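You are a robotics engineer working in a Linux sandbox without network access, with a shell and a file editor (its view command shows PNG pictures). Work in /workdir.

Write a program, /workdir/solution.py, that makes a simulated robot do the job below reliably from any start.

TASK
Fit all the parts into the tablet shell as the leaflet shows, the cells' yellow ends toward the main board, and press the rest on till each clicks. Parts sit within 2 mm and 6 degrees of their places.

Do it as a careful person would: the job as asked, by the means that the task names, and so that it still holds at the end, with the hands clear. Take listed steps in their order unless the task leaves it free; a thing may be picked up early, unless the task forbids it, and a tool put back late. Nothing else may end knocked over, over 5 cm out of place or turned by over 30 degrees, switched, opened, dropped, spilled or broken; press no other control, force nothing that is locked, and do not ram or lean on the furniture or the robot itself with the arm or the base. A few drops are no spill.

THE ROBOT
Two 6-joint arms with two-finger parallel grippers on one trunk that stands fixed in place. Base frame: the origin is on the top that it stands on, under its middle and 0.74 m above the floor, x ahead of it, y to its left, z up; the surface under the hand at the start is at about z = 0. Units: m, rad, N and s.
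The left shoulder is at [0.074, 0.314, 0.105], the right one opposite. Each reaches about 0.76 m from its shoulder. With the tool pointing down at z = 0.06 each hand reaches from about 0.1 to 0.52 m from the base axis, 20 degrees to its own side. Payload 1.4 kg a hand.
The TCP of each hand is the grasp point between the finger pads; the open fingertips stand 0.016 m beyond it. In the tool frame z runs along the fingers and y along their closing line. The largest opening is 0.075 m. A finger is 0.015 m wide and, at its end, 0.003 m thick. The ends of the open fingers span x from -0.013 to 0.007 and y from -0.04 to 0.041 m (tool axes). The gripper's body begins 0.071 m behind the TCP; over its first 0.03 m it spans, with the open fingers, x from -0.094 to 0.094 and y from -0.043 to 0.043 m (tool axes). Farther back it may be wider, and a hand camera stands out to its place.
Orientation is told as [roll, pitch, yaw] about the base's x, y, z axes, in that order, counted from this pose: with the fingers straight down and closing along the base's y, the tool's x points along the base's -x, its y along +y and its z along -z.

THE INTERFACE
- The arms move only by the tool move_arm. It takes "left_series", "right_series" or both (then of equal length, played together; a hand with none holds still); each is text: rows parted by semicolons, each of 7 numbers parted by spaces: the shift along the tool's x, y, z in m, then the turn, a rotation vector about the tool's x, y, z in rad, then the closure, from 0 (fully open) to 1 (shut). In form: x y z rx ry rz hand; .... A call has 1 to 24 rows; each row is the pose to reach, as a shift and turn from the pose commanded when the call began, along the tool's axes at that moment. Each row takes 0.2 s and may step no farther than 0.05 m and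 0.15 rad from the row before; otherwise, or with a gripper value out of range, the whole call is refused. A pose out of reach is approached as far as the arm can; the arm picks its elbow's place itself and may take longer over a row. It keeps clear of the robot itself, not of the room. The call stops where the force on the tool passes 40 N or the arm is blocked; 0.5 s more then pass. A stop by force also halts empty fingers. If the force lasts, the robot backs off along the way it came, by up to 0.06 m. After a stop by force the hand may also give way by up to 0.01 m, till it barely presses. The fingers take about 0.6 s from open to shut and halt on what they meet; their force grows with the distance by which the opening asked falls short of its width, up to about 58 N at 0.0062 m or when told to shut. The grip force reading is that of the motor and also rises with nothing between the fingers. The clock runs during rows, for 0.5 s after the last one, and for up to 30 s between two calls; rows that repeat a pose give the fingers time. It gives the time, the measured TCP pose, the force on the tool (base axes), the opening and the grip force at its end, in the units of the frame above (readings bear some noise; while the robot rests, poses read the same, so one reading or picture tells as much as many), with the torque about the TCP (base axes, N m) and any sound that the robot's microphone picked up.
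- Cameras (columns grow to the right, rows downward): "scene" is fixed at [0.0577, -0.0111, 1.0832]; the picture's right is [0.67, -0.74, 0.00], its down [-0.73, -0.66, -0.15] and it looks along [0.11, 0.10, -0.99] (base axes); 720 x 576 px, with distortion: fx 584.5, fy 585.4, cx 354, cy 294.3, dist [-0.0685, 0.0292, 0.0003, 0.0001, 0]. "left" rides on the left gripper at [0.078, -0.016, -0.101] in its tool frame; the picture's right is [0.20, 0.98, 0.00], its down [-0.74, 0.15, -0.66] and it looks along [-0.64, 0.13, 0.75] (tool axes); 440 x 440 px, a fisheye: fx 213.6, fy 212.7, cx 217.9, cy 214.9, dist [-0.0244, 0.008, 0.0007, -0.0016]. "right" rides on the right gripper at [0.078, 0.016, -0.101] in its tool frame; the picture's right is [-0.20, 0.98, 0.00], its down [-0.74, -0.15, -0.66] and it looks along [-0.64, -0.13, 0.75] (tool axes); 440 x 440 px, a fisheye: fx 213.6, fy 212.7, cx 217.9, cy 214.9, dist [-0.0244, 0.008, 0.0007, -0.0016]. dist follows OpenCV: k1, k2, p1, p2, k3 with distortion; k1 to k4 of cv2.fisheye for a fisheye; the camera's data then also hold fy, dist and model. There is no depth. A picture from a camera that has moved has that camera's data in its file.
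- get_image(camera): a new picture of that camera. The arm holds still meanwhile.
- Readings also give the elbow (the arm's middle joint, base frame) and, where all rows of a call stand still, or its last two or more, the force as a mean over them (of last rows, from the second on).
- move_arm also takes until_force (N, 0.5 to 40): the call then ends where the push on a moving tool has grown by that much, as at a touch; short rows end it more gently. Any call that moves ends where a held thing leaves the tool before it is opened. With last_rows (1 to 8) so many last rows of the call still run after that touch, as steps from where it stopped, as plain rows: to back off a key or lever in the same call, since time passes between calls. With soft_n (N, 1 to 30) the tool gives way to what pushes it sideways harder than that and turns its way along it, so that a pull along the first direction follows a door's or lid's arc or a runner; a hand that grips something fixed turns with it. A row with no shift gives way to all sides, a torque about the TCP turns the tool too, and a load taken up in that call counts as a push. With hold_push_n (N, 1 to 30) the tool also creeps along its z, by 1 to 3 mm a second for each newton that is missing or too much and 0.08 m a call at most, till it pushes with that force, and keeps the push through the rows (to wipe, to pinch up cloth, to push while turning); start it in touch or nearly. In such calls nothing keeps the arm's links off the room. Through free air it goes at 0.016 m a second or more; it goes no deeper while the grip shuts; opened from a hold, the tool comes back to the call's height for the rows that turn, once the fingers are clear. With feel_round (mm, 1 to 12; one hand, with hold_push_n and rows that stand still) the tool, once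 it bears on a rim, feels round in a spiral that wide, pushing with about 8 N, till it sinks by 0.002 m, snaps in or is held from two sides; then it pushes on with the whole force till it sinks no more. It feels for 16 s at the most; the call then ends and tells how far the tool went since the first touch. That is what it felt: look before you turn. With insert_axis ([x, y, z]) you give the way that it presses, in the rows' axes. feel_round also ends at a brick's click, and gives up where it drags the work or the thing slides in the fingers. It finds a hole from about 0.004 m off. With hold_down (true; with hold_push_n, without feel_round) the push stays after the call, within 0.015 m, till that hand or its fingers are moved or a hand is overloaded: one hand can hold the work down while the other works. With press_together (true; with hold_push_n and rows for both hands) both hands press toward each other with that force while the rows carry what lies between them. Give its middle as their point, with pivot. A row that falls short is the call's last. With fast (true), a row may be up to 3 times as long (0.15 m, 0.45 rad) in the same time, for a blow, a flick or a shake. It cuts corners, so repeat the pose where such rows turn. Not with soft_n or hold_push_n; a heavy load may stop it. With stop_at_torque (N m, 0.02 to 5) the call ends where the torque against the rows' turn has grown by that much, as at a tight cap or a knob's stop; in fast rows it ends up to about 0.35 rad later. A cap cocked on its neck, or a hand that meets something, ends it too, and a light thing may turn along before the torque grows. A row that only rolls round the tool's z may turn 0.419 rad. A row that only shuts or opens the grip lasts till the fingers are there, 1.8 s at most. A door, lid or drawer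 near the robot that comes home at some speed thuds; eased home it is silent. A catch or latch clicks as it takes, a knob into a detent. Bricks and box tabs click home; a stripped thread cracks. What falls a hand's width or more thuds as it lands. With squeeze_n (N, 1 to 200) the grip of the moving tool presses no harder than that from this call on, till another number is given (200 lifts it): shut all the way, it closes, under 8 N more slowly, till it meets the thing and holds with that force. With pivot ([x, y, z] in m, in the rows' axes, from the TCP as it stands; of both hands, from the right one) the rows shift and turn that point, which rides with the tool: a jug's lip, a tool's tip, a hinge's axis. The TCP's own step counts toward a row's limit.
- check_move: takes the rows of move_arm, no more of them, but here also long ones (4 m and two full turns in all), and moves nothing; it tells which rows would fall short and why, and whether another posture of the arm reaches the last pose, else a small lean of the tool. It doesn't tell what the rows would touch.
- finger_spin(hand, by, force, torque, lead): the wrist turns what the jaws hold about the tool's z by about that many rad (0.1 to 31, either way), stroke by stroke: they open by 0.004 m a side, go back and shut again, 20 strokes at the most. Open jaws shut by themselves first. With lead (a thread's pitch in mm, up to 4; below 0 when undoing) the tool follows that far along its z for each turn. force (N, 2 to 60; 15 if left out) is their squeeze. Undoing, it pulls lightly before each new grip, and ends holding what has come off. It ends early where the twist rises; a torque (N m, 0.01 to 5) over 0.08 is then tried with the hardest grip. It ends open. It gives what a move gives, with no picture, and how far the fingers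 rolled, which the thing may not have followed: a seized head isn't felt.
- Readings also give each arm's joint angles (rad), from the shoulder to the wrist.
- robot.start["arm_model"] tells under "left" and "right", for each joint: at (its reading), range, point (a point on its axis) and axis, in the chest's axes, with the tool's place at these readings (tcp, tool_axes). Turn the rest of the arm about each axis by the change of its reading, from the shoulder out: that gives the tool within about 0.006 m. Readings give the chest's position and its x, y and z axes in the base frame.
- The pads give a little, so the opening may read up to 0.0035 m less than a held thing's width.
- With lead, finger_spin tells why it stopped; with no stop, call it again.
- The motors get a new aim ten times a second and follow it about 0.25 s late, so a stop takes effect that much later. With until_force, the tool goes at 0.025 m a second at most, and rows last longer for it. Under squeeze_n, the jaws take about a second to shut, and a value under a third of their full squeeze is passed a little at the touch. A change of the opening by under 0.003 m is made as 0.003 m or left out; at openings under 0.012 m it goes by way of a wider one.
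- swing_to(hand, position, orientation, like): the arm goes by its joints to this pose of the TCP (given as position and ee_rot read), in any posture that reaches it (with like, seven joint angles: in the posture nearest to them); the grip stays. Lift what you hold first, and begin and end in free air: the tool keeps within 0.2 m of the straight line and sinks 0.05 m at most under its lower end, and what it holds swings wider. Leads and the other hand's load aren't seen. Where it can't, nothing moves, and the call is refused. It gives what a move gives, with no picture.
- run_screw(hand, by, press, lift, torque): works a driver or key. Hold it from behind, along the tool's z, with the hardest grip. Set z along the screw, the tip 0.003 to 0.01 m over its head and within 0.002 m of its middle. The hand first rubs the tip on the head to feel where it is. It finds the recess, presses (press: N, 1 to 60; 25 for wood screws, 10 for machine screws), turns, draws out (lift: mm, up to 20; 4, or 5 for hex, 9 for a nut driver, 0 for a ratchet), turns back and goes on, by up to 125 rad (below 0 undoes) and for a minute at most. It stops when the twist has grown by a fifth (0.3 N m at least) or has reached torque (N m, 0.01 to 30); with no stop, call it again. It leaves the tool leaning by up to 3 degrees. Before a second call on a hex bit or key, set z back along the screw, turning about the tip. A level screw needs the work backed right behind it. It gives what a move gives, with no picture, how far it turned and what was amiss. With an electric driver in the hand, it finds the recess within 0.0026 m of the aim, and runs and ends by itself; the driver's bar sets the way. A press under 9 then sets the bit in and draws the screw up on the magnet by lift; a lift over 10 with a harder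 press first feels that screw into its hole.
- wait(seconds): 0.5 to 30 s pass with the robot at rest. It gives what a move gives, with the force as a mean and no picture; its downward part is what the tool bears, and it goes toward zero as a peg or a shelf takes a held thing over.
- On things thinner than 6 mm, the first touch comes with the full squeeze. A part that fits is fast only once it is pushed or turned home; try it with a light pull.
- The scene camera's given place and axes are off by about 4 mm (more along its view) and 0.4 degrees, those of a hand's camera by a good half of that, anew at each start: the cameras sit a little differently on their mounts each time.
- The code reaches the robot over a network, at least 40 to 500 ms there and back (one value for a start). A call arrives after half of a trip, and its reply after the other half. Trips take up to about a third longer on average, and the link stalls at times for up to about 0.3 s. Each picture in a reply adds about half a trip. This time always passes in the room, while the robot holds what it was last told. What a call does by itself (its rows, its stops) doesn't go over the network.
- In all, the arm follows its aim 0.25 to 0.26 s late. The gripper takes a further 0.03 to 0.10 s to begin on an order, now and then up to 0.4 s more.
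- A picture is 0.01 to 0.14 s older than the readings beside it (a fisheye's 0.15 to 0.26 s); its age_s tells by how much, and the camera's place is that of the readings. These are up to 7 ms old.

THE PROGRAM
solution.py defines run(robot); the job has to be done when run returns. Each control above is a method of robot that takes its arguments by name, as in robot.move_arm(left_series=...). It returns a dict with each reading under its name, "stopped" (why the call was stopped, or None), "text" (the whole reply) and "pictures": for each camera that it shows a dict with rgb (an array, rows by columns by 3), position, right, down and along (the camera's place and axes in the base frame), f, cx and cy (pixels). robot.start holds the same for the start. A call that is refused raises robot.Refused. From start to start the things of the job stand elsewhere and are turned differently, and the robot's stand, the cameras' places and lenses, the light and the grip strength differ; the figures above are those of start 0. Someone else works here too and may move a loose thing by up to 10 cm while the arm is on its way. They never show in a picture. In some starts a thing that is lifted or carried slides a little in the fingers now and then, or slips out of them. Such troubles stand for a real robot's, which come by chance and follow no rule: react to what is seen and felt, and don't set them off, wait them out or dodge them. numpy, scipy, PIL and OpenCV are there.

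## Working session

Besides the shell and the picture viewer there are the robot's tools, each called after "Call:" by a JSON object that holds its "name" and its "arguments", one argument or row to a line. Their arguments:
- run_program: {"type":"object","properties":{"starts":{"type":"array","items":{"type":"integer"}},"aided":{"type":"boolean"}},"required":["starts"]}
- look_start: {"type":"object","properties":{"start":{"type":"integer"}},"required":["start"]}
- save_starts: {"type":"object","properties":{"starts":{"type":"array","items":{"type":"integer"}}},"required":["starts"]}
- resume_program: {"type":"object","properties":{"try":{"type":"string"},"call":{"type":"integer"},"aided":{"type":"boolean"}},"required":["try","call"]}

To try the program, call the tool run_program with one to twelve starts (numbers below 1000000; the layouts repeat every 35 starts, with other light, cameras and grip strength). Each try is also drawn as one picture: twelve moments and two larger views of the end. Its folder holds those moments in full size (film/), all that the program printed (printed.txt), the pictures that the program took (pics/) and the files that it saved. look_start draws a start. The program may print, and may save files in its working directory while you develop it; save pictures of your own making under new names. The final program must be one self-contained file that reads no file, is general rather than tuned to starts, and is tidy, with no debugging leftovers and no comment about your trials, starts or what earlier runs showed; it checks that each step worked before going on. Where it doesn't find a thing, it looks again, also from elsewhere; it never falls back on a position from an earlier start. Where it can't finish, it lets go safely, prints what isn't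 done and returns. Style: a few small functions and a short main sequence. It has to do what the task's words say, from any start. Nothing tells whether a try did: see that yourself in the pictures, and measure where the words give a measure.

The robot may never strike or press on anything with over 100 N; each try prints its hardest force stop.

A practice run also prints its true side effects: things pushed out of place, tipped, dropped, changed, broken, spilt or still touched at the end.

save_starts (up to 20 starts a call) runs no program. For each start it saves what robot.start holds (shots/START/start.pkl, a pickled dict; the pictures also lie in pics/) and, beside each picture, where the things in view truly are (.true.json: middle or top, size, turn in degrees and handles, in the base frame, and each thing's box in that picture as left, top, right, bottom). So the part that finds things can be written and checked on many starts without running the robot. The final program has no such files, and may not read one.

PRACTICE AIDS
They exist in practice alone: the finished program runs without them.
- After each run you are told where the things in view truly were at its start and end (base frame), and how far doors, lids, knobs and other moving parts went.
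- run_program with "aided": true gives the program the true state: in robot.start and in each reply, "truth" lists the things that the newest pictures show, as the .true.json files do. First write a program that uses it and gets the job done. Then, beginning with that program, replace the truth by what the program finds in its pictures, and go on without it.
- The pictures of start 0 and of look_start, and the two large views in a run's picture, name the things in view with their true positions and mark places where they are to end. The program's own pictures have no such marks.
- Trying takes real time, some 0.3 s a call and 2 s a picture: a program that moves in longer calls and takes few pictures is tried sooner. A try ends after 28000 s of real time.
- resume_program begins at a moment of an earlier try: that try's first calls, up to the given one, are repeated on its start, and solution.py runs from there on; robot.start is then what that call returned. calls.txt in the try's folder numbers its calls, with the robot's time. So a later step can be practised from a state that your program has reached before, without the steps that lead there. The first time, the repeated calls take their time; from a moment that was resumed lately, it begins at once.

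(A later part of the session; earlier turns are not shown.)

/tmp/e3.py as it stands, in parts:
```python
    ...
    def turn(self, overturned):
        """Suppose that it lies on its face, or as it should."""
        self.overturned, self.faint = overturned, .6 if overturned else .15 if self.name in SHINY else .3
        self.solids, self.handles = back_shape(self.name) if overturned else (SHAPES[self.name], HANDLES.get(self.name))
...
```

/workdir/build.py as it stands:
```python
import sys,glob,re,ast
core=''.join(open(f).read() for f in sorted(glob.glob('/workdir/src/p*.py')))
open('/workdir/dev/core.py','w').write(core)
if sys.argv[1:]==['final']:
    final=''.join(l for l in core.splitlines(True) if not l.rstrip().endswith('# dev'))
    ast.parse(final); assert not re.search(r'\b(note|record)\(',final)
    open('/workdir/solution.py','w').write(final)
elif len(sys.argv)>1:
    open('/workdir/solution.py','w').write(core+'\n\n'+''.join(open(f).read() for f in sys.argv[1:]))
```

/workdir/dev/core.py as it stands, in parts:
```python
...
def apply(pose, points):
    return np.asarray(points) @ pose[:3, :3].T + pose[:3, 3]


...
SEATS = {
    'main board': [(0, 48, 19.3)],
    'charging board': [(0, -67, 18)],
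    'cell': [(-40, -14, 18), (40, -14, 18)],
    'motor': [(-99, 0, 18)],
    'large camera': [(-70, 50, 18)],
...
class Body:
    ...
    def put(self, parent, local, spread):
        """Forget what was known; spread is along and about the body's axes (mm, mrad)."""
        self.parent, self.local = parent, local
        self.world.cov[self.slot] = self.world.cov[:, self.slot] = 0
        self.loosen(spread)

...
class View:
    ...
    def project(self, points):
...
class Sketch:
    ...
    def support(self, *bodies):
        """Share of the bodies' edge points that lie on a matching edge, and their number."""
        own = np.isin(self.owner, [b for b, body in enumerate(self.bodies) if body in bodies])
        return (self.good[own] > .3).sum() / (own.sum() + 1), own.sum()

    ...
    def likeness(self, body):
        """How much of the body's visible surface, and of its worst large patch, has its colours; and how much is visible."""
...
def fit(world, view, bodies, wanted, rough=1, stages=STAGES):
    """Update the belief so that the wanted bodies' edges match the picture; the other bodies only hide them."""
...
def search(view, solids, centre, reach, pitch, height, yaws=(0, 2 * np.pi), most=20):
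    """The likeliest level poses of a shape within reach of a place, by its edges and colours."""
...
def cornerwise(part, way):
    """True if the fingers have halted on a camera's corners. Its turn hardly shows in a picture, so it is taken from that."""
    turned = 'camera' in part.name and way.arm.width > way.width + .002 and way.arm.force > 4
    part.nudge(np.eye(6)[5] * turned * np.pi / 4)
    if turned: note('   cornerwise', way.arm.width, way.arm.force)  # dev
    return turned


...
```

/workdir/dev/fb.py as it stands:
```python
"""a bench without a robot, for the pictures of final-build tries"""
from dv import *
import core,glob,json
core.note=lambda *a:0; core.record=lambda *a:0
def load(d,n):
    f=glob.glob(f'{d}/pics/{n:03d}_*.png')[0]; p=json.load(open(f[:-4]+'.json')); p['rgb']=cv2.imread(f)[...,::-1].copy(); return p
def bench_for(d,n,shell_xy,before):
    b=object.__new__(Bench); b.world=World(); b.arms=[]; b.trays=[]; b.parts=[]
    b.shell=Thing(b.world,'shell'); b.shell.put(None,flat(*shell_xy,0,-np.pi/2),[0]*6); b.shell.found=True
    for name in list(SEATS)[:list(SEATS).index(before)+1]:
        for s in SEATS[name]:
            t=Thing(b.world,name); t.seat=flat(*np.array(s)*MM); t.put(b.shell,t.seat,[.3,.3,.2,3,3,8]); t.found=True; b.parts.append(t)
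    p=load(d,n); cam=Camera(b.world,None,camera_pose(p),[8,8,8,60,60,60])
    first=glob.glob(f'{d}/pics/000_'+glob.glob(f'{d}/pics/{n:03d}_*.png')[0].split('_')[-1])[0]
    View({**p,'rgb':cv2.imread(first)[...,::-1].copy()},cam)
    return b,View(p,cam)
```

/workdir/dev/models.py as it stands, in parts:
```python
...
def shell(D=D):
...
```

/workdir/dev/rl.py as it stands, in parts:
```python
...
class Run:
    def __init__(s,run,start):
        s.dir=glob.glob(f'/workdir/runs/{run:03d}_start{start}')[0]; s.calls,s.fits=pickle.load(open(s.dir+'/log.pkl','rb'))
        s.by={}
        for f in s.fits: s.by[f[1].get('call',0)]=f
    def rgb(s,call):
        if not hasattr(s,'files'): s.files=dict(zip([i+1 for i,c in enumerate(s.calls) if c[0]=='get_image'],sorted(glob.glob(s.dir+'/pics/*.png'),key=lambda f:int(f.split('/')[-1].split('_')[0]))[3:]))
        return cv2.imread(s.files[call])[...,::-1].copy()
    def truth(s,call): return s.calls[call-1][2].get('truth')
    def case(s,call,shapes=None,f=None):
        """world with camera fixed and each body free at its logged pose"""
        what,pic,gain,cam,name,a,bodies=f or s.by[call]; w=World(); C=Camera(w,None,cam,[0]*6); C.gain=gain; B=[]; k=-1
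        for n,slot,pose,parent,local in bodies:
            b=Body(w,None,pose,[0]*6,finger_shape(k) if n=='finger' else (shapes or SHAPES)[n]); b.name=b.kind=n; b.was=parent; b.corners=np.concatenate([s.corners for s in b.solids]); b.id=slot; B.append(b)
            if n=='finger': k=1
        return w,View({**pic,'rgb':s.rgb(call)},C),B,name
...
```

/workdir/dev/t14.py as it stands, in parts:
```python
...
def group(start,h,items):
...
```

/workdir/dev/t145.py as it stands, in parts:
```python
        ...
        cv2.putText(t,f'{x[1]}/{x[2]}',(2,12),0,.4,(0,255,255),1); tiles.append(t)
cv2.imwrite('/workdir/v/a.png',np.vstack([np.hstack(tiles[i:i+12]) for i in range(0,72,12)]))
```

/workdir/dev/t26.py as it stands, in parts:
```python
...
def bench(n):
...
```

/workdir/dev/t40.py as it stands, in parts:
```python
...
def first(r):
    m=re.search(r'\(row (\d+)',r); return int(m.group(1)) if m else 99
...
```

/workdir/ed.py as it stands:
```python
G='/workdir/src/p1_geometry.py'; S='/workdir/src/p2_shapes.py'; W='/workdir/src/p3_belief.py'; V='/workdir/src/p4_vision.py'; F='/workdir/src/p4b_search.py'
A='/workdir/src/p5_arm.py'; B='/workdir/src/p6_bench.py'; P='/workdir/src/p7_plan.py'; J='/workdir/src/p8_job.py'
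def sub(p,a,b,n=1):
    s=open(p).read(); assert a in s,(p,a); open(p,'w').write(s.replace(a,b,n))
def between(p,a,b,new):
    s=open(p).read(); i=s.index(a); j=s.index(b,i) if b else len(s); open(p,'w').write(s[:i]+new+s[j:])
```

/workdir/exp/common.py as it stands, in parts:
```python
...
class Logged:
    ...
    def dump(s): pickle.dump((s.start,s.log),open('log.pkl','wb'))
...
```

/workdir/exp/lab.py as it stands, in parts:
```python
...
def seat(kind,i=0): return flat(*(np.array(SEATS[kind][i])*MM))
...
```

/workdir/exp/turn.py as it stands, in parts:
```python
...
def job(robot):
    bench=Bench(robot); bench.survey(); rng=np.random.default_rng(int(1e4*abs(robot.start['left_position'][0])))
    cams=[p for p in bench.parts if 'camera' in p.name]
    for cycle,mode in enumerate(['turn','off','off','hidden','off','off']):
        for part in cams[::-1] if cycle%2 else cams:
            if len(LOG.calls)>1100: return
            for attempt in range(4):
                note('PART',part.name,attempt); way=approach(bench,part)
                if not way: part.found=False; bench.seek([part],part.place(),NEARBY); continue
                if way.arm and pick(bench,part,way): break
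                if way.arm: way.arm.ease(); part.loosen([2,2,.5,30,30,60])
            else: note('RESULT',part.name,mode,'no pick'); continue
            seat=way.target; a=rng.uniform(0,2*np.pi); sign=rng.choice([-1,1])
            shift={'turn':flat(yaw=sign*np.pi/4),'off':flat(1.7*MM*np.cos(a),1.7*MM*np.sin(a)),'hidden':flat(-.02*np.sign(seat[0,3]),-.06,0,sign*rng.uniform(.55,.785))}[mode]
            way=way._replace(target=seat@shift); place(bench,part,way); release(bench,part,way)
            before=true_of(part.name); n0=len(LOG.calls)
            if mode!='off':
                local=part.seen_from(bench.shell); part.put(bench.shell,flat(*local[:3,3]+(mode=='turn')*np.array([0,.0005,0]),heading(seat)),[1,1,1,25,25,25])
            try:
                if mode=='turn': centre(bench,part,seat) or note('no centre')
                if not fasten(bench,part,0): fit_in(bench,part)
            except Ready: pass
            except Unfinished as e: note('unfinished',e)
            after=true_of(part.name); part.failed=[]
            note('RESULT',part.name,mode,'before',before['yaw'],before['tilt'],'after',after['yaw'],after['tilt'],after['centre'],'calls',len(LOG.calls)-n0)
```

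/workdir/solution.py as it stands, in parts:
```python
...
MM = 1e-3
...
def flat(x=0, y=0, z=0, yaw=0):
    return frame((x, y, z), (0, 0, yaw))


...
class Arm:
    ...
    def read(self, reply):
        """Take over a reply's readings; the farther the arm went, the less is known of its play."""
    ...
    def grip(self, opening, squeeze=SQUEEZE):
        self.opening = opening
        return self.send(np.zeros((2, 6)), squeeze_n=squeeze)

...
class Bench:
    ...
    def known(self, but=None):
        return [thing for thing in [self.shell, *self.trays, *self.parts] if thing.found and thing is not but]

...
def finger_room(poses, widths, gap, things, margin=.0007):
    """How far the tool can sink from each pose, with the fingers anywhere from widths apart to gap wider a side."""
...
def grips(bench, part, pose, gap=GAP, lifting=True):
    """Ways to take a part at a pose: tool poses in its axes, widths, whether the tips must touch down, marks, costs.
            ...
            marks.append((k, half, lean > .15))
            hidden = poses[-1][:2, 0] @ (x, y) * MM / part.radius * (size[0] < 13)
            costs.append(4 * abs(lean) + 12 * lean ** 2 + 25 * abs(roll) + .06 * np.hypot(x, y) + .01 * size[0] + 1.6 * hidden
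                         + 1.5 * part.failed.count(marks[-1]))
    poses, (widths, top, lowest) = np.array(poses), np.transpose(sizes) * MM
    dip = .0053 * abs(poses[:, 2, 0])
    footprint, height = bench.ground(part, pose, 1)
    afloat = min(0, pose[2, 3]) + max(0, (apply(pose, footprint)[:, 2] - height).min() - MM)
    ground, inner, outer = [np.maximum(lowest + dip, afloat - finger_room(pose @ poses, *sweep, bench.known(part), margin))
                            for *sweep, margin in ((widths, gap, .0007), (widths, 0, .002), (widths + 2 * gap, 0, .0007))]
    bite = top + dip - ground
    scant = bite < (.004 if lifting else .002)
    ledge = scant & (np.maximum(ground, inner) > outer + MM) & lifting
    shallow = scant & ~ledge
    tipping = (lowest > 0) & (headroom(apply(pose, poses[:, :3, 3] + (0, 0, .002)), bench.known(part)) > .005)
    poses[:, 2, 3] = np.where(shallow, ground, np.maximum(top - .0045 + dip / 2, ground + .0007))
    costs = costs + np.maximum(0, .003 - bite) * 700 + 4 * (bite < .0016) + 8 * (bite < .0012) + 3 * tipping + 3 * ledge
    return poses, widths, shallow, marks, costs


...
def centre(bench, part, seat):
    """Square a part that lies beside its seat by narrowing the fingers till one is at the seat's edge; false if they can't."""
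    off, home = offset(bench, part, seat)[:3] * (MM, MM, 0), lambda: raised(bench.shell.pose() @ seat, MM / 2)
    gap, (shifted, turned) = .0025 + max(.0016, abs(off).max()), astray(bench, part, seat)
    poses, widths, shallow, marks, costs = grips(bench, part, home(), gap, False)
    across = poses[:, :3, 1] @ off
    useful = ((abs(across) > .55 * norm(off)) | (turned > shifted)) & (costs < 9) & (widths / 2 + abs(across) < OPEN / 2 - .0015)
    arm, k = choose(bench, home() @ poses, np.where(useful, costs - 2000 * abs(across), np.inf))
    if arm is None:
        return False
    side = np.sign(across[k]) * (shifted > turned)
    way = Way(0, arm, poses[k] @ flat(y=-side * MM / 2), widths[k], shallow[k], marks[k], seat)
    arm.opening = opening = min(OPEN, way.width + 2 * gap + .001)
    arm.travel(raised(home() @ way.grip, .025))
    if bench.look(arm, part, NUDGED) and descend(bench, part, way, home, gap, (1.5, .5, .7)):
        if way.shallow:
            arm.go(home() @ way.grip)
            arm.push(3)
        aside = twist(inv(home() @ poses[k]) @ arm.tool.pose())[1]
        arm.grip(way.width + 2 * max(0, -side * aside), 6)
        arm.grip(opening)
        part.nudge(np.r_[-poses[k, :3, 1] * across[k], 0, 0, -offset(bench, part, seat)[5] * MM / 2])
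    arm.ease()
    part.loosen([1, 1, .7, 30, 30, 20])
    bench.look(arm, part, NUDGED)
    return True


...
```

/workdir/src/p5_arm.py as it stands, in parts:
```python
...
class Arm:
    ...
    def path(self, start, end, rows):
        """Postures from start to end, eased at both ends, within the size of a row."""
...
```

```bash
cd /workdir && awk '$1>=203 && $1<=275' runs/059_start409/log.txt | grep -v '^ *\.' | cut -c1-170 | head -60; sed -n '/ 756 /,$p' runs/059_start412/log.txt | grep -v '^ *\.' | cut -c1-170 | head -30
```

```text
 203  255    lies [-0.15  0.    0.92  1.25 -2.45  0.99]
 203  255 RESULT small camera turn before -135.0 0 after -177.0 0 [0.365, 0.02, 0.022] calls 55
 203  255 PART small camera 0
 203  255   plan 5.3 left lean -0.10 (0, 0, np.False_) False [70. 50. 18.]
 210  265    miss [ 0.28 -1.36  2.01 -2.7  -2.47 11.25] 0.59
 212  267    miss [ 0.25 -1.17  0.49 -1.7   0.47  9.29] 0.67
 214  269    miss [ 0.42 -0.37  0.49 -5.39 -5.73  7.21] 0.56
 215  271    closed 0.0147 [-0.69  0.26 -1.54  4.95 -2.9  -4.84] plan z 2.3 16.3
 215  271    cornerwise 0.0147 16.3
 218  275    ! move_arm ['left hand out of reach, approached as far as the arm can: row 3 (row 3: joint 4 at its end (1 is at the shoulder); short by 0.009 m and 0.0 rad)
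 219  276 PART small camera 1
 219  276   plan 2.3 left lean -0.10 (1, 0, np.False_) True [70. 50. 18.]
 227  286    miss [ -0.53   1.44   1.17   9.63  -7.34 -25.58] 0.26
 229  288    miss [  0.81   1.25   4.02 -10.17 -11.43 -19.05] 0.40
 231  290    miss [-0.05  1.08  1.23 -6.99 -6.42 -7.79] 0.46
 233  291    miss [  0.41   1.1    1.1   -6.16   2.01 -14.43] 0.39
 236  297    closed 0.0138 [ 0.81 -0.28  0.1   1.25 -8.33 -4.19] plan z 1.1 14.9
 236  297    cornerwise 0.0138 14.9
 240  301    ! move_arm ['left hand out of reach, approached as far as the arm can: row 2 (row 2: joint 4 at its end (1 is at the shoulder); short by 0.007 m and 0.0 rad)
 241  302 PART small camera 2
 241  302   plan 2.3 left lean -0.10 (0, 0, np.False_) True [70. 50. 18.]
 248  309    miss [-0.89  0.06  0.69  2.2  21.65  3.58] 0.25
 250  311    miss [-1.35  0.99 -0.94  2.33  7.25 -1.47] 0.28
 253  317    closed 0.015 [  0.53  -0.27  -1.65 -10.3  -11.32   3.03] plan z 1.3 15.8
 253  317    cornerwise 0.015 15.8
 257  321    ! move_arm ['left hand out of reach, approached as far as the arm can: row 3 (row 3: joint 4 at its end (1 is at the shoulder); short by 0.009 m and 0.0 rad)
 258  322 PART small camera 3
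 258  322   plan 2.3 left lean -0.10 (0, 0, np.False_) False [70. 50. 18.]
 265  329    miss [ -1.41  -0.34   1.07  14.92 -25.56  -2.17] 0.43
 267  331    miss [ -0.72  -0.54   1.11  13.9    2.25 -21.75] 0.31
 269  333    miss [-1.02 -0.38  0.52  7.34 10.2  19.06] 0.14
 270  335    closed 0.0138 [  0.79  -0.59  -0.58  -4.52   8.29 -21.66] plan z 1.6 15.0
 270  335    cornerwise 0.0138 15.0
 273  338    ! move_arm ['left hand out of reach, approached as far as the arm can: row 2 (row 2: joint 4 at its end (1 is at the shoulder); short by 0.013 m and 0.0 rad)
 274  339 RESULT small camera off no pick
 274  339 PART large camera 0
 274  339   plan 2.3 left lean 0.10 (0, 0, np.False_) False [-70.  50.  18.]
 756  906    closed 0.0149 [-2.41  1.22 -2.49 10.79  4.92  3.1 ] plan z 2.6 17.0
 756  906    cornerwise 0.0149 17.0
 761  911 PART small camera 1
 761  911   plan 3.6 right lean -0.20 (1, 0, np.False_) True [70. 50. 18.]
 768  918    miss [ -0.72   0.68  -2.93   9.38 -51.23   2.06] 0.47
 770  920    miss [-1.1  -0.96  0.61 -5.59 -3.51 -3.59] 0.34
 772  922    miss [  0.91  -1.11   0.17  -6.28 -13.13   1.06] 0.29
 775  928    closed 0.0047 [-1.16  0.87 -1.77  3.16  0.62 -2.01] plan z 3.4 18.2
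 780  933 PART small camera 2
 780  933   plan 3.6 right lean -0.20 (1, 0, np.False_) True [70. 50. 18.]
 784  935    bare 0.09381007304882738
 889 1094 Traceback (most recent call last):
  File "solution.py", line 1833, in run
    try: job(LOG)
         ~~~^^^^^
  File "solution.py", line 1852, in job
    if not way: part.found=False; bench.seek([part],part.place(),NEARBY); continue
                                  ~~~~~~~~~~^^^^^^^^^^^^^^^^^^^^^^^^^^^^
  File "solution.py", line 1252, in seek
    raise Unfinished(f'the {next(thing.name for thing in things if not thing.found)} is not found')
<run_path>.Unfinished: the small camera is not found

 889 1094 END cpu 176.373784646
```

```bash
cd /workdir && PYTHONPATH=. python3 - <<'E'
from ed import *
sub(J,"""    turned = 'camera' in part.name and way.arm.width > way.width + .002 and way.arm.force > 4
""","""    turned = 'camera' in part.name and abs(way.arm.width + .0015 - np.sqrt(2) * way.width) < .00058 and way.arm.force > 3
""")
sub(P,"""    ground, inner, outer = [np.maximum(lowest + dip, afloat - finger_room(pose @ poses, *sweep, bench.known(part), margin))
                            for *sweep, margin in ((widths, gap, .0007), (widths, 0, .002), (widths + 2 * gap, 0, .0007))]
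    bite = top + dip - ground
    scant = bite < (.004 if lifting else .002)
    ledge = scant & (np.maximum(ground, inner) > outer + MM) & lifting
    shallow = scant & ~ledge
""","""    below = [afloat - finger_room(pose @ poses, *sweep, bench.known(part), margin)
             for *sweep, margin in ((widths, gap, .0007), (widths, 0, .002), (widths + 2 * gap, 0, .0007))]
    ground, inner, outer = np.maximum(lowest + dip, below)
    bite, guided = top + dip - ground, (lowest == 0) & (below[0] > below[2] + MM)
    scant = bite < (.004 if lifting else .002)
    ledge = scant & (guided | (np.maximum(ground, inner) > outer + MM)) & lifting
    shallow = scant & ~ledge
""")
sub(P,"np.maximum(top - .0045 + dip / 2, ground + .0007))","np.maximum(top - .0045 + dip / 2, ground + .0007 + MM * guided * (bite > .0025)))")
sub(P,"""    but not beside a ledge that they would then grip too. Narrow grips leave the part on the camera's side.\"\"\"""","""    but not beside a ledge that they would then grip too, and they keep well above the guides round a small part.
    Narrow grips leave the part on the camera's side.\"\"\"""")
E
python3 - <<'E'
s=open('/workdir/exp/turn.py').read()
s=s.replace("['turn','off','off','hidden','off','off']","['off','turn','off','hidden','off']").replace("cams=[p for p in bench.parts if 'camera' in p.name]","cams=[p for p in bench.parts if 'camera' in p.name]").replace("flat(1.7*MM*np.cos(a),1.7*MM*np.sin(a))","flat(2*MM*np.cos(a),2*MM*np.sin(a))")
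open('/workdir/exp/turn.py','w').write(s)
E
python3 build.py exp/main.py exp/turn.py && python3 -m py_compile solution.py && cd dev && cat > t148.py <<'E'
from fb import *
b,v=bench_for('/workdir/runs/056_start409',341,(.315,.09),'small camera')
for part in [p for p in b.parts if p.name in('small camera','large camera','motor')]:
    for label,pose,kw in [('seat+1.3',part.seat@flat(0,0,.0013),{}),('off',part.seat@flat(.0015,0,.0018),{}),('45',part.seat@flat(0,0,.001,np.pi/4),{}),('centre',part.seat@flat(0,0,.0005),dict(gap=.0041,lifting=False))]:
        poses,w,sh,m,c=grips(b,part,b.shell.pose()@pose,**kw); k=np.argsort(c)[[0,4,8]]
        print(part.name,label,'tip above floor',((pose@poses[k])[:,2,3]*1e3-18).round(1),sh[k],c[k].round(1),poses[k,2,0].round(1))
E
python3 t148.py
```

```text
motor seat+1.3 tip above floor [3.9 4.5 4.5] [False False False] [3.1 3.6 3.6] [ 0.  -0.1  0.1]
motor off tip above floor [2.  2.5 3.1] [ True  True  True] [0.1 0.6 1.4] [ 0.  -0.1 -0.2]
motor 45 tip above floor [2.  2.2 2.2] [ True  True  True] [0.1 0.6 0.6] [ 0.  -0.1  0.1]
motor centre tip above floor [3.7 4.2 4.2] [False False False] [0.5 1.  1. ] [ 0.  -0.1  0.1]
large camera seat+1.3 tip above floor [3.9 4.5 4.5] [False False False] [0.2 0.7 0.7] [ 0.  -0.1  0.1]
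large camera off tip above floor [3.7 4.2 3.2] [False False False] [0.2 0.7 0.7] [ 0.  -0.1  0.1]
large camera 45 tip above floor [2.7 2.9 2.9] [False False False] [0.2 0.7 0.7] [ 0.  -0.1  0.1]
large camera centre tip above floor [3.7 4.2 4.2] [False False False] [0.2 0.7 0.7] [ 0.  -0.1  0.1]
small camera seat+1.3 tip above floor [3.9 4.5 4.5] [False False False] [3.1 3.6 3.6] [ 0.  -0.1  0.1]
small camera off tip above floor [3.7 4.2 3.2] [False False False] [0.1 0.6 0.6] [ 0.  -0.1  0.1]
small camera 45 tip above floor [2.  2.2 2.2] [ True  True  True] [0.1 0.6 0.6] [ 0.  -0.1  0.1]
small camera centre tip above floor [3.7 4.2 4.2] [False False False] [0.1 0.6 0.6] [ 0.  -0.1  0.1]
```

Call:
{"name": "run_program", "arguments": {
  "starts": [409,410,412,414],
  "aided": true
}}

```text
start 409: the program ran to its end; ended at 639 s after 625 calls; force stops 0; side effects: none; picture: runs/060_start409/film.png
truly, at the start (base frame, m): battery cell middle [0.144, 0.129, 0.002], turned 22.0 degrees; battery cell middle [0.165, 0.43, 0.005], turned -5.0 degrees; main board middle [0.134, -0.028, 0.002], turned 50.0 degrees; short ribbon middle [0.18, -0.176, 0.013], turned -96.0 degrees; short ribbon middle [0.176, -0.219, 0.013], turned -96.0 degrees; speaker box middle [0.276, 0.416, 0.015], turned -70.0 degrees; speaker box middle [0.291, 0.374, 0.015], turned -70.0 degrees; speaker box middle [0.306, 0.333, 0.015], turned -70.0 degrees; speaker box middle [0.321, 0.292, 0.015], turned -70.0 degrees; large camera middle [0.233, 0.33, 0.015], turned -70.0 degrees; small camera middle [0.249, 0.283, 0.015], turned -70.0 degrees; vibration motor middle [0.216, 0.377, 0.014], turned -70.0 degrees; charging board middle [0.187, -0.11, 0.014],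 turned 84.0 degrees; long ribbon middle [0.309, -0.237, 0.013], turned -96.0 degrees; long shield can middle [0.249, -0.17, 0.013], turned -96.0 degrees; short shield can middle [0.255, -0.11, 0.013], turned -96.0 degrees
truly, at the end (base frame, m): battery cell middle [0.144, 0.129, 0.002], turned 22.0 degrees; battery cell middle [0.164, 0.43, 0.005], turned -5.0 degrees; main board middle [0.134, -0.028, 0.002], turned 50.0 degrees; short ribbon middle [0.18, -0.176, 0.013], turned -96.0 degrees; short ribbon middle [0.176, -0.219, 0.013], turned -96.0 degrees; speaker box middle [0.276, 0.416, 0.015], turned -70.0 degrees; speaker box middle [0.291, 0.374, 0.015], turned -70.0 degrees; large camera middle [0.365, 0.16, 0.022], turned -93.0 degrees; small camera middle [0.365, 0.02, 0.022], turned 174.0 degrees; vibration motor middle [0.216, 0.377, 0.014], turned -70.0 degrees; charging board middle [0.187, -0.11, 0.014], turned 84.0 degrees; long ribbon middle [0.309, -0.237, 0.013], turned -96.0 degrees; long shield can middle [0.249, -0.17, 0.013], turned -96.0 degrees; short shield can middle [0.255, -0.11, 0.013], turned -96.0 degrees; copper heat spreader middle [0.302, -0.145, 0.013], turned -96.0 degrees; leaflet middle [0.586, -0.019, 0.133], turned -90.0 degrees

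start 410: the program ran to its end; ended at 585 s after 574 calls; force stops 0; side effects: none; picture: runs/060_start410/film.png
truly, at the start (base frame, m): battery cell middle [0.48, 0.089, 0.002], turned 47.0 degrees; battery cell middle [0.442, -0.144, 0.002], turned -61.0 degrees; main board middle [0.364, -0.618, 0.002], turned 158.0 degrees; short ribbon middle [0.236, -0.47, 0.013], turned -93.0 degrees; short ribbon middle [0.234, -0.514, 0.013], turned -93.0 degrees; speaker box middle [0.218, 0.14, 0.015], turned -66.0 degrees; speaker box middle [0.236, 0.1, 0.015], turned -66.0 degrees; speaker box middle [0.254, 0.06, 0.015], turned -66.0 degrees; speaker box middle [0.271, 0.019, 0.015], turned -66.0 degrees; large camera middle [0.181, 0.051, 0.015], turned -66.0 degrees; small camera middle [0.201, 0.005, 0.015], turned -66.0 degrees; vibration motor middle [0.16, 0.097, 0.014], turned -66.0 degrees; charging board middle [0.24, -0.404, 0.014], turned 87.0 degrees; long ribbon middle [0.369, -0.525, 0.013], turned -93.0 degrees; long shield can middle [0.305, -0.461, 0.013], turned -93.0 degrees; short shield can middle [0.308, -0.401, 0.013], turned -93.0 degrees
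truly, at the end (base frame, m): battery cell middle [0.48, 0.089, 0.002], turned 47.0 degrees; battery cell middle [0.442, -0.144, 0.002], turned -61.0 degrees; main board middle [0.364, -0.618, 0.002], turned 158.0 degrees; short ribbon middle [0.236, -0.47, 0.013], turned -93.0 degrees; short ribbon middle [0.234, -0.514, 0.013], turned -93.0 degrees; speaker box middle [0.218, 0.14, 0.015], turned -66.0 degrees; speaker box middle [0.236, 0.1, 0.015], turned -66.0 degrees; speaker box middle [0.254, 0.06, 0.015], turned -66.0 degrees; speaker box middle [0.271, 0.019, 0.015], turned -66.0 degrees; large camera middle [0.365, -0.14, 0.022], turned -92.0 degrees; small camera middle [0.365, -0.28, 0.022], turned -90.0 degrees; vibration motor middle [0.16, 0.097, 0.014], turned -66.0 degrees; charging board middle [0.24, -0.404, 0.014], turned 87.0 degrees; long ribbon middle [0.369, -0.525, 0.013], turned -93.0 degrees; long shield can middle [0.305, -0.461, 0.013], turned -93.0 degrees; short shield can middle [0.308, -0.401, 0.013], turned -93.0 degrees

start 412: the program ran to its end; ended at 1035 s after 811 calls; force stops 0; side effects: none; picture: runs/060_start412/film.png
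truly, at the start (base frame, m): battery cell middle [0.373, 0.31, 0.009], turned -121.0 degrees; battery cell middle [0.429, 0.167, 0.014], turned 167.0 degrees; main board middle [0.269, -0.504, 0.002], turned -76.0 degrees; short ribbon middle [0.232, -0.317, 0.013], turned -94.0 degrees; short ribbon middle [0.228, -0.361, 0.013], turned -94.0 degrees; speaker box middle [0.302, 0.275, 0.015], turned -85.0 degrees; speaker box middle [0.306, 0.231, 0.015], turned -85.0 degrees; speaker box middle [0.31, 0.187, 0.015], turned -85.0 degrees; speaker box middle [0.314, 0.143, 0.015], turned -85.0 degrees; large camera middle [0.238, 0.202, 0.015], turned -85.0 degrees; small camera middle [0.243, 0.153, 0.015], turned -85.0 degrees; vibration motor middle [0.234, 0.252, 0.014], turned -85.0 degrees; charging board middle [0.236, -0.252, 0.014], turned 86.0 degrees; long ribbon middle [0.363, -0.375, 0.013], turned -94.0 degrees; long shield can middle [0.3, -0.309, 0.013], turned -94.0 degrees; short shield can middle [0.305, -0.249, 0.013], turned -94.0 degrees
truly, at the end (base frame, m): battery cell middle [0.373, 0.31, 0.009], turned -121.0 degrees; battery cell middle [0.429, 0.167, 0.014], turned 167.0 degrees; main board middle [0.269, -0.504, 0.002], turned -76.0 degrees; speaker box middle [0.302, 0.275, 0.015], turned -85.0 degrees; speaker box middle [0.306, 0.231, 0.015], turned -85.0 degrees; speaker box middle [0.31, 0.187, 0.015], turned -85.0 degrees; speaker box middle [0.314, 0.143, 0.015], turned -85.0 degrees; large camera middle [0.365, 0.01, 0.022], turned -90.0 degrees; small camera middle [0.389, -0.129, 0.023], turned -34.0 degrees; vibration motor middle [0.234, 0.252, 0.014], turned -85.0 degrees; charging board middle [0.236, -0.252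, 0.014], turned 86.0 degrees; long ribbon middle [0.363, -0.375, 0.013], turned -94.0 degrees; short shield can middle [0.305, -0.249, 0.013], turned -94.0 degrees; copper heat spreader middle [0.352, -0.283, 0.013], turned -94.0 degrees; leaflet middle [0.597, -0.009, 0.133], turned -85.0 degrees; parts board middle [0.313, -0.305, 0.006], turned -94.0 degrees

start 414: the program ran to its end; ended at 707 s after 507 calls; force stops 0; side effects: none; picture: runs/060_start414/film.png
truly, at the start (base frame, m): battery cell middle [0.462, 0.245, 0.009], turned 96.0 degrees; battery cell middle [0.283, 0.326, 0.006], turned 77.0 degrees; main board middle [0.259, -0.454, 0.013], turned -175.0 degrees; short ribbon middle [0.193, -0.375, 0.013], turned -105.0 degrees; speaker box middle [0.328, 0.216, 0.015], turned -88.0 degrees; speaker box middle [0.33, 0.172, 0.015], turned -88.0 degrees; speaker box middle [0.331, 0.128, 0.015], turned -88.0 degrees; speaker box middle [0.332, 0.084, 0.015], turned -88.0 degrees; large camera middle [0.26, 0.148, 0.015], turned -88.0 degrees; small camera middle [0.262, 0.098, 0.015], turned -88.0 degrees; vibration motor middle [0.259, 0.198, 0.014], turned -88.0 degrees; charging board middle [0.21, -0.312, 0.014], turned 75.0 degrees; long ribbon middle [0.311, -0.458, 0.014], turned -105.0 degrees; long shield can middle [0.262, -0.38, 0.013], turned -105.0 degrees; short shield can middle [0.278, -0.322, 0.013], turned -105.0 degrees; copper heat spreader middle [0.318, -0.364, 0.013], turned -105.0 degrees
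truly, at the end (base frame, m): battery cell middle [0.462, 0.245, 0.009], turned 96.0 degrees; battery cell middle [0.283, 0.326, 0.006], turned 77.0 degrees; speaker box middle [0.328, 0.216, 0.015], turned -88.0 degrees; speaker box middle [0.33, 0.172, 0.015], turned -88.0 degrees; speaker box middle [0.331, 0.128, 0.015], turned -88.0 degrees; speaker box middle [0.332, 0.084, 0.015], turned -88.0 degrees; large camera middle [0.365, -0.04, 0.022], turned 0.0 degrees; small camera middle [0.365, -0.18, 0.022], turned -176.0 degrees; vibration motor middle [0.259, 0.198, 0.014], turned -88.0 degrees; charging board middle [0.21, -0.312, 0.014], turned 75.0 degrees; long shield can middle [0.262, -0.38, 0.013], turned -105.0 degrees; short shield can middle [0.278, -0.322, 0.013], turned -105.0 degrees; copper heat spreader middle [0.318, -0.364, 0.013], turned -105.0 degrees; parts board middle [0.275, -0.379, 0.006], turned -105.0 degrees; leaflet middle [0.597, -0.174, 0.133], turned -96.0 degrees; parts board middle [0.345, 0.151, 0.006], turned -88.0 degrees
```

```bash
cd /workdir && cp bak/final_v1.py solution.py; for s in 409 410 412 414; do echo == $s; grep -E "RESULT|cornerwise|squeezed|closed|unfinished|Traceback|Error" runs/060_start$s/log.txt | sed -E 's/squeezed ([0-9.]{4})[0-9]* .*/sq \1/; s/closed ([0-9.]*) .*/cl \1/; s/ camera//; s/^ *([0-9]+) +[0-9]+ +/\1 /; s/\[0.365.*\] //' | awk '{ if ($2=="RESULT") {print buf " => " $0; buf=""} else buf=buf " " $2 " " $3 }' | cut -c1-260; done
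```

```text
== 409
 cl 0.0141 => 72 RESULT large off before -90.0 0 after -90.0 0 calls 0
 cl 0.0102 sq 11.1 cl 0.0141 cornerwise 0.0141 cl 0.0099 => 177 RESULT small off before -91.0 17 after -89.0 0 calls 64
 cl 0.0099 sq 14.4 cornerwise 0.0144 cl 0.0102 => 251 RESULT small turn before -45.0 0 after -90.0 0 calls 45
 cl 0.0141 sq 20.1 cornerwise 0.0201 cl 0.0141 => 332 RESULT large turn before -45.0 0 after -90.0 0 calls 54
 cl 0.0141 => 361 RESULT large off before -93.0 0 after -93.0 0 calls 0
 cl 0.0099 => 412 RESULT small off before -89.0 0 after -89.0 0 calls 0
 cl 0.0147 cl 0.0099 cl 0.0135 cornerwise 0.0135 cl 0.0102 => 498 RESULT small hidden before -128.0 0 after 180.0 0 calls 39
 cl 0.0141 cl 0.0141 => 556 RESULT large hidden before -52.0 0 after -90.0 0 calls 29
 cl 0.0141 sq 17.1 => 598 RESULT large off before -94.0 10 after -93.0 0 calls 15
 cl 0.0099 => 625 RESULT small off before 174.0 0 after 174.0 0 calls 0
== 410
 cl 0.0145 sq 17.5 => 75 RESULT large off before -90.0 4 after -90.0 0 calls 19
 cl 0.01 sq 13.0 sq 14.0 => 144 RESULT small off before -68.0 13 after -113.0 2 calls 34
 cl 0.01 sq 14.3 cornerwise 0.0143 cl 0.0103 => 214 RESULT small turn before -48.0 0 after -89.0 0 calls 43
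 cl 0.0143 sq 20.0 cornerwise 0.02 cl 0.0143 => 284 RESULT large turn before -46.0 0 after -91.0 0 calls 42
 cl 0.0143 sq 17.3 => 328 RESULT large off before -89.0 4 after -87.0 0 calls 19
 cl 0.01 => 365 RESULT small off before -91.0 0 after -91.0 0 calls 0
 cl 0.01 cl 0.0138 cornerwise 0.0138 cl 0.01 => 436 RESULT small hidden before -53.0 0 after -89.0 0 calls 42
 cl 0.0143 cl 0.0143 => 492 RESULT large hidden before -132.0 0 after -91.0 0 calls 29
 cl 0.0145 => 529 RESULT large off before -92.0 0 after -92.0 0 calls 0
 cl 0.01 => 574 RESULT small off before -90.0 0 after -90.0 0 calls 0
== 412
 cl 0.0144 cl 0.0142 sq 14.8 => 115 RESULT large off before -90.0 12 after -90.0 0 calls 27
 cl 0.0101 => 169 RESULT small off before -97.0 0 after -97.0 0 calls 0
 cl 0.0101 sq 14.2 cornerwise 0.0142 cl 0.0101 => 244 RESULT small turn before -135.0 0 after -179.0 0 calls 52
 cl 0.0142 sq 20.0 cornerwise 0.02 cl 0.0142 => 320 RESULT large turn before -45.0 0 after -90.0 0 calls 49
 cl 0.0142 sq 15.1 => 376 RESULT large off before -90.0 4 after -90.0 0 calls 15
 cl 0.0101 sq 11.0 unfinished the => 702 RESULT small off before -177.0 16 after -34.0 90 [0.389, -0.129, 0.023] calls 297
== 414
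 cl 0.0146 cl 0.0143 => 82 RESULT large off before -83.0 4 after -90.0 0 calls 26
 cl 0.0099 sq 13.0 => 127 RESULT small off before -96.0 14 after -90.0 0 calls 13
 cl 0.0149 cl 0.0099 sq 13.0 => 187 RESULT small turn before -99.0 0 after -95.0 0 calls 17
 cl 0.0143 sq 20.1 cornerwise 0.0201 cl 0.0146 => 248 RESULT large turn before -45.0 0 after -91.0 0 calls 38
 cl 0.0139 sq 14.9 => 284 RESULT large off before -95.0 4 after -90.0 0 calls 13
 cl 0.0099 sq 13.0 => 328 RESULT small off before -90.0 12 after -91.0 0 calls 15
 cl 0.0099 cl 0.0139 cornerwise 0.0139 cl 0.0099 => 383 RESULT small hidden before -138.0 0 after 180.0 0 calls 34
 cl 0.0143 cl 0.0143 => 433 RESULT large hidden before -44.0 0 after 0.0 0 calls 25
 cl 0.0143 sq 18.9 => 469 RESULT large off before -1.0 4 after 0.0 0 calls 13
 cl 0.0149 cl 0.0099 => 507 RESULT small off before -176.0 0 after -176.0 0 calls 0
```

```bash
cd /workdir && awk '$1>=376 && $1<=470' runs/060_start412/log.txt | grep -v '^ *\.' | cut -c1-150 | grep -v "miss" | head -24; cd dev; cat > t149.py <<'E'
import sys
from rl import *
run,start,a,b=map(int,sys.argv[1:5]); name=sys.argv[5] if len(sys.argv)>5 else 'small camera'
R=Run(run,start); tiles=[]
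for c in sorted(R.by):
    if not a<=c<=b: continue
    w,v,B,_=R.case(c); sh=[x for x in B if x.name=='shell']
    if not sh: continue
    s=np.array(SEATS[name][0])*MM
    u=v.project(apply(inv(v.camera.pose())@sh[0].pose(),s[None]+(0,0,.004)))[0]
    t=cv2.resize(cv2.getRectSubPix(R.rgb(c)[...,::-1].copy(),(70,70),tuple(map(float,u))),(250,250),interpolation=cv2.INTER_CUBIC)
    tr=[x for x in R.truth(c) or [] if x['name']==name]
    cv2.putText(t,f"{c} "+(f"{tr[0]['yaw']:.0f} t{tr[0]['tilt']}" if tr else ''),(3,16),0,.55,(0,255,255),2); tiles.append(t)
while len(tiles)%6: tiles.append(np.zeros_like(tiles[0]))
cv2.imwrite('/workdir/v/a.png',np.vstack([np.hstack(tiles[i:i+6]) for i in range(0,len(tiles),6)]))
E
python3 t149.py 60 412 404 445
```

```text
 376  429    centred [-0.06 -0.05  1.31 24.13  3.75  1.28]
 376  429 RESULT large camera off before -90.0 4 after -90.0 0 [0.365, 0.01, 0.022] calls 15
 376  429 PART small camera 0
 376  429   plan 4.8 right lean 0.00 (1, 0, np.False_) False [70. 50. 18.]
 386  442    closed 0.0101 [  1.07  -1.22  -2.09 -14.28  -2.29   3.64] plan z 2.7 25.3
 387  442    clasp [ 0.    0.65  2.05 15.54  1.69 -0.06]
 390  445    in hand [-0.    0.63  1.86 21.61  0.64 -0.15] release 0.0033 0.18
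 402  455    drop [-0.58 -0.04  3.44  0.06  0.77  3.99]
 405  458    lies [ 1.33  1.84  1.79  1.37 -2.    7.96]
 406  458    centre [1.33 1.84 0.  ] right (0, 2, np.False_) False
 428  482    squeezed 11.0 -0.32940379748558346 [ 0.96 -0.9  -0.49  1.98 -2.79  3.43]
 432  485    bare 0.5813553491572068
 432  485    centred [   1.67    0.78    1.15   94.16 -148.21   26.27]
 432  485 PART small camera 0
```

View /workdir/v/a.png

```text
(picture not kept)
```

```bash
cd /workdir && cat > dev/t150.py <<'E'
import glob,re,os,numpy as np
np.set_printoptions(precision=1,suppress=True,linewidth=200)
vec=lambda l: np.array([float(x) for x in re.search(r'\[(.*?)\]',l).group(1).split()])
rows=[]
for d in sorted(glob.glob('/workdir/runs/0[345]*_start*')):
    run,start=map(int,re.findall(r'(\d+)_start(\d+)',d)[0])
    if not os.path.exists(d+'/log.txt') or run in(35,36,37,40,41,42,43,47,54,59): continue
    name=None; cur={}
    for l in open(d+'/log.txt'):
        w=l.split()
        if len(w)<3 or w[0]=='.': continue
        if w[2]=='PART': name=' '.join(w[3:-1]); cur={}
        if name!='small camera': continue
        if w[2]=='plan': cur['plan']=' '.join(w[4:9])
        if w[2] in('clasp','closed','miss'): cur[w[2]]=vec(l)
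        if w[2]=='in': cur['rel']=float(w[-2])
        if w[2]=='drop' and w[3]!='False': cur['drop']=vec(l)
        if w[2]=='lies' and 'drop' in cur: rows.append((run,start,cur,vec(l))); cur={}
print(len(rows)); m=np.array([np.hypot(*r[3][:2]) for r in rows]); print(np.percentile(m,[25,50,75,90]))
print('release z',np.percentile([r[2]['drop'][2] for r in rows],[5,25,50,75,95]))
for r in rows:
    if np.hypot(*r[3][:2])>.95: print(r[0],r[1],r[2].get('plan'),'clasp',r[2].get('clasp',np.zeros(3))[:3],'drop',r[2]['drop'][:3],'lies',r[3][:3])
E
python3 dev/t150.py
```

```text
87
[0.2 0.3 0.5 1.5]
release z [2.2 2.9 3.4 4.  5. ]
32 300 right lean 0.00 (1, 0, clasp [0.  1.1 0.7] drop [0.3 0.1 2.8] lies [ 1.3 -0.4  0.8]
33 305 right lean 0.00 (1, 0, clasp [ 0.  -0.1  0.8] drop [ 0.4 -0.2  3.7] lies [ 1.9 -0.5  0.9]
38 310 left lean 0.00 (0, 0, clasp [ 1.8 -0.   0.9] drop [0.4 0.6 4.4] lies [-0.9  2.1  0.5]
38 318 left lean 0.20 (1, 0, clasp [-0.   1.6  1.3] drop [-1.1 -1.1  7.5] lies [-189.6 -155.5  -17.1]
39 350 left lean 0.48 (1, 0, clasp [-0.   0.8  1.6] drop [ 2.4 -2.3  6.3] lies [-192.6 -156.2  -16.9]
39 353 left lean 0.20 (1, 0, clasp [-0.   0.2  0.8] drop [-3.1 -8.1  4.9] lies [-191.5 -161.2  -17.6]
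44 315 left lean 0.30 (0, 2, clasp [-2.6 -0.   0.9] drop [-0.  -0.2  2.7] lies [-129.7 -177.3  -16.6]
44 324 left lean 0.00 (0, 0, clasp [-1.  -0.   1.3] drop [-1.  -0.3  3.1] lies [-190.4 -177.6  -16.5]
45 330 right lean 0.00 (1, 0, clasp [ 0.  -0.4  2.1] drop [-0.  -0.6  4.1] lies [ 0.  -1.5  0. ]
49 345 left lean 0.00 (0, 0, clasp [ 0.7 -0.   1.1] drop [-0.3  0.3  3.2] lies [-1.2  0.7  0.8]
50 355 right lean 0.00 (1, 0, clasp [0.  1.5 0.8] drop [0.3 0.3 4.1] lies [1.5 0.1 1.1]
51 357 right lean 0.00 (0, 2, clasp [-1.1 -0.1 -2.1] drop [ 0.4 -0.3  2.4] lies [10.1 -1.8  1.5]
```

```bash
cd /workdir/dev && cat > t151.py <<'E'
"""score of a camera at its seat supposed square / turned by 45 deg"""
import sys,re,os
from rl import *
core.note=lambda *a:0
out=[]; dirs=[d for d in sorted(glob.glob('/workdir/runs/0[456]*_start*')) if os.path.exists(d+'/log.pkl') and os.path.exists(d+'/pics') and '054_' not in d]
for d in dirs[int(sys.argv[1])::2]:
    run,start=map(int,re.findall(r'(\d+)_start(\d+)',d)[0]); R=Run(run,start); first={}
    for f in R.fits:
        c=f[1].get('call',0)
        if f[0]=='match' and 'camera' in f[4] and c: first.setdefault(c,f)
    for c,f in first.items():
        name=f[4]; P={b[0]:b for b in f[6]}; tr=[t for t in (R.truth(c) or []) if t['name']==name]
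        if name not in P or 'shell' not in P or not tr or P[name][3]=='tool': continue
        seat=P['shell'][2]@flat(*np.array(SEATS[name][0])*MM); off=(inv(seat)@P[name][2])[:3,3]
        fs=[b[2][:3,3] for b in f[6] if b[0]=='finger']
        if norm(off[:2])>.002 or not fs or (fs[0][2]+fs[1][2])/2-seat[2,3]<.018 or tr[0]['tilt']>20: continue
        w,v,B,_=R.case(c,f=f); b=[x for x in B if x.name==name][0]; s=[]
        for h in (0,np.pi/4):
            b.put(None,seat@flat(*off,h),[1,1,.7,30,30,60]); sk=fit(w,v,B,[b],0)
            s.append(sk.support(b)[0]*sk.likeness(b)[0] if sk else 0)
        out.append((run,start,c,name,abs((tr[0]['yaw']+45)%90-45),*s))
pickle.dump(out,open(f'/tmp/turn{sys.argv[1]}.pkl','wb'))
E
(python3 t151.py 0 & python3 t151.py 1; wait) 2>&1 | tail -5
python3 - <<'E'
import pickle,numpy as np
np.set_printoptions(precision=2,suppress=True,linewidth=200)
o=pickle.load(open('/tmp/turn0.pkl','rb'))+pickle.load(open('/tmp/turn1.pkl','rb'))
for n in('small camera','large camera'):
    neg=np.array([x[6]-x[5] for x in o if x[3]==n and x[4]<8]); pos=np.array([x[6]-x[5] for x in o if x[3]==n and x[4]>35])
    print(n,'square',len(neg),np.percentile(neg,[5,50,75,90,95,99,100]),'turned',len(pos),np.percentile(pos,[0,10,25,50,75,95]))
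    for t in(0,.03,.06,.1): print('   bar',t,'false %.3f'%(neg>t).mean(),'caught %.2f'%(pos>t).mean())
E
```

```text
small camera square 333 [-0.24 -0.08 -0.03  0.03  0.06  0.11  0.17] turned 37 [-0.08 -0.02  0.01  0.08  0.16  0.27]
   bar 0 false 0.168 caught 0.78
   bar 0.03 false 0.111 caught 0.70
   bar 0.06 false 0.048 caught 0.57
   bar 0.1 false 0.012 caught 0.35
large camera square 289 [-0.21 -0.08 -0.04 -0.    0.02  0.06  0.14] turned 46 [-0.35  0.01  0.07  0.11  0.18  0.27]
   bar 0 false 0.097 caught 0.91
   bar 0.03 false 0.042 caught 0.85
   bar 0.06 false 0.010 caught 0.83
   bar 0.1 false 0.007 caught 0.57
```

```bash
cd /workdir && PYTHONPATH=. python3 - <<'E'
from ed import *
sub(J,"""        arm.grip(way.width + 2 * max(0, -side * aside), 6)
""","""        spare = .0015 * (part.name == 'small camera')  # so light a part can spring out of a pinch
        arm.grip(way.width + max(spare, -2 * side * aside), 6)
""")
E
python3 build.py final && python3 -m py_compile solution.py && diff bak/final_v1.py solution.py; cp solution.py bak/final_v2.py; cp -r src bak/src_ctx16_v2
```

```text
775c775
<         self.width, self.force = float(value('grip_width')), value('contact_force')
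---
>         self.width, self.force = float(value('grip_width')), float(value('grasp_force'))
1298c1298,1299
<     but not beside a ledge that they would then grip too. Narrow grips leave the part on the camera's side."""
---
>     but not beside a ledge that they would then grip too, and they keep well above the guides round a small part.
>     Narrow grips leave the part on the camera's side."""
1313,1315c1314,1317
<     ground, inner, outer = [np.maximum(lowest + dip, afloat - finger_room(pose @ poses, *sweep, bench.known(part), margin))
<                             for *sweep, margin in ((widths, gap, .0007), (widths, 0, .002), (widths + 2 * gap, 0, .0007))]
<     bite = top + dip - ground
---
>     below = [afloat - finger_room(pose @ poses, *sweep, bench.known(part), margin)
>              for *sweep, margin in ((widths, gap, .0007), (widths, 0, .002), (widths + 2 * gap, 0, .0007))]
>     ground, inner, outer = np.maximum(lowest + dip, below)
>     bite, guided = top + dip - ground, (lowest == 0) & (below[0] > below[2] + MM)
1317c1319
<     ledge = scant & (np.maximum(ground, inner) > outer + MM) & lifting
---
>     ledge = scant & (guided | (np.maximum(ground, inner) > outer + MM)) & lifting
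1320c1322
<     poses[:, 2, 3] = np.where(shallow, ground, np.maximum(top - .0045 + dip / 2, ground + .0007))
---
>     poses[:, 2, 3] = np.where(shallow, ground, np.maximum(top - .0045 + dip / 2, ground + .0007 + MM * guided * (bite > .0025)))
1483a1486,1492
> def cornerwise(part, way):
>     """True if the fingers have halted on a camera's corners. Its turn hardly shows in a picture, so it is taken from that."""
>     turned = 'camera' in part.name and abs(way.arm.width + .0015 - np.sqrt(2) * way.width) < .00058 and way.arm.force > 3
>     part.nudge(np.eye(6)[5] * turned * np.pi / 4)
>     return turned
> 
> 
1492c1501
<     if abs(arm.width - way.width) > .003:
---
>     if cornerwise(part, way) or abs(arm.width - way.width) > .003:
1676,1677c1685,1686
<         arm.grip(way.width + 2 * max(0, -side * aside), 6)
<         arm.grip(opening)
---
>         spare = .0015 * (part.name == 'small camera')  # so light a part can spring out of a pinch
>         arm.grip(way.width + max(spare, -2 * side * aside), 6)
1678a1688,1689
>         cornerwise(part, way)
>         arm.grip(opening)
```

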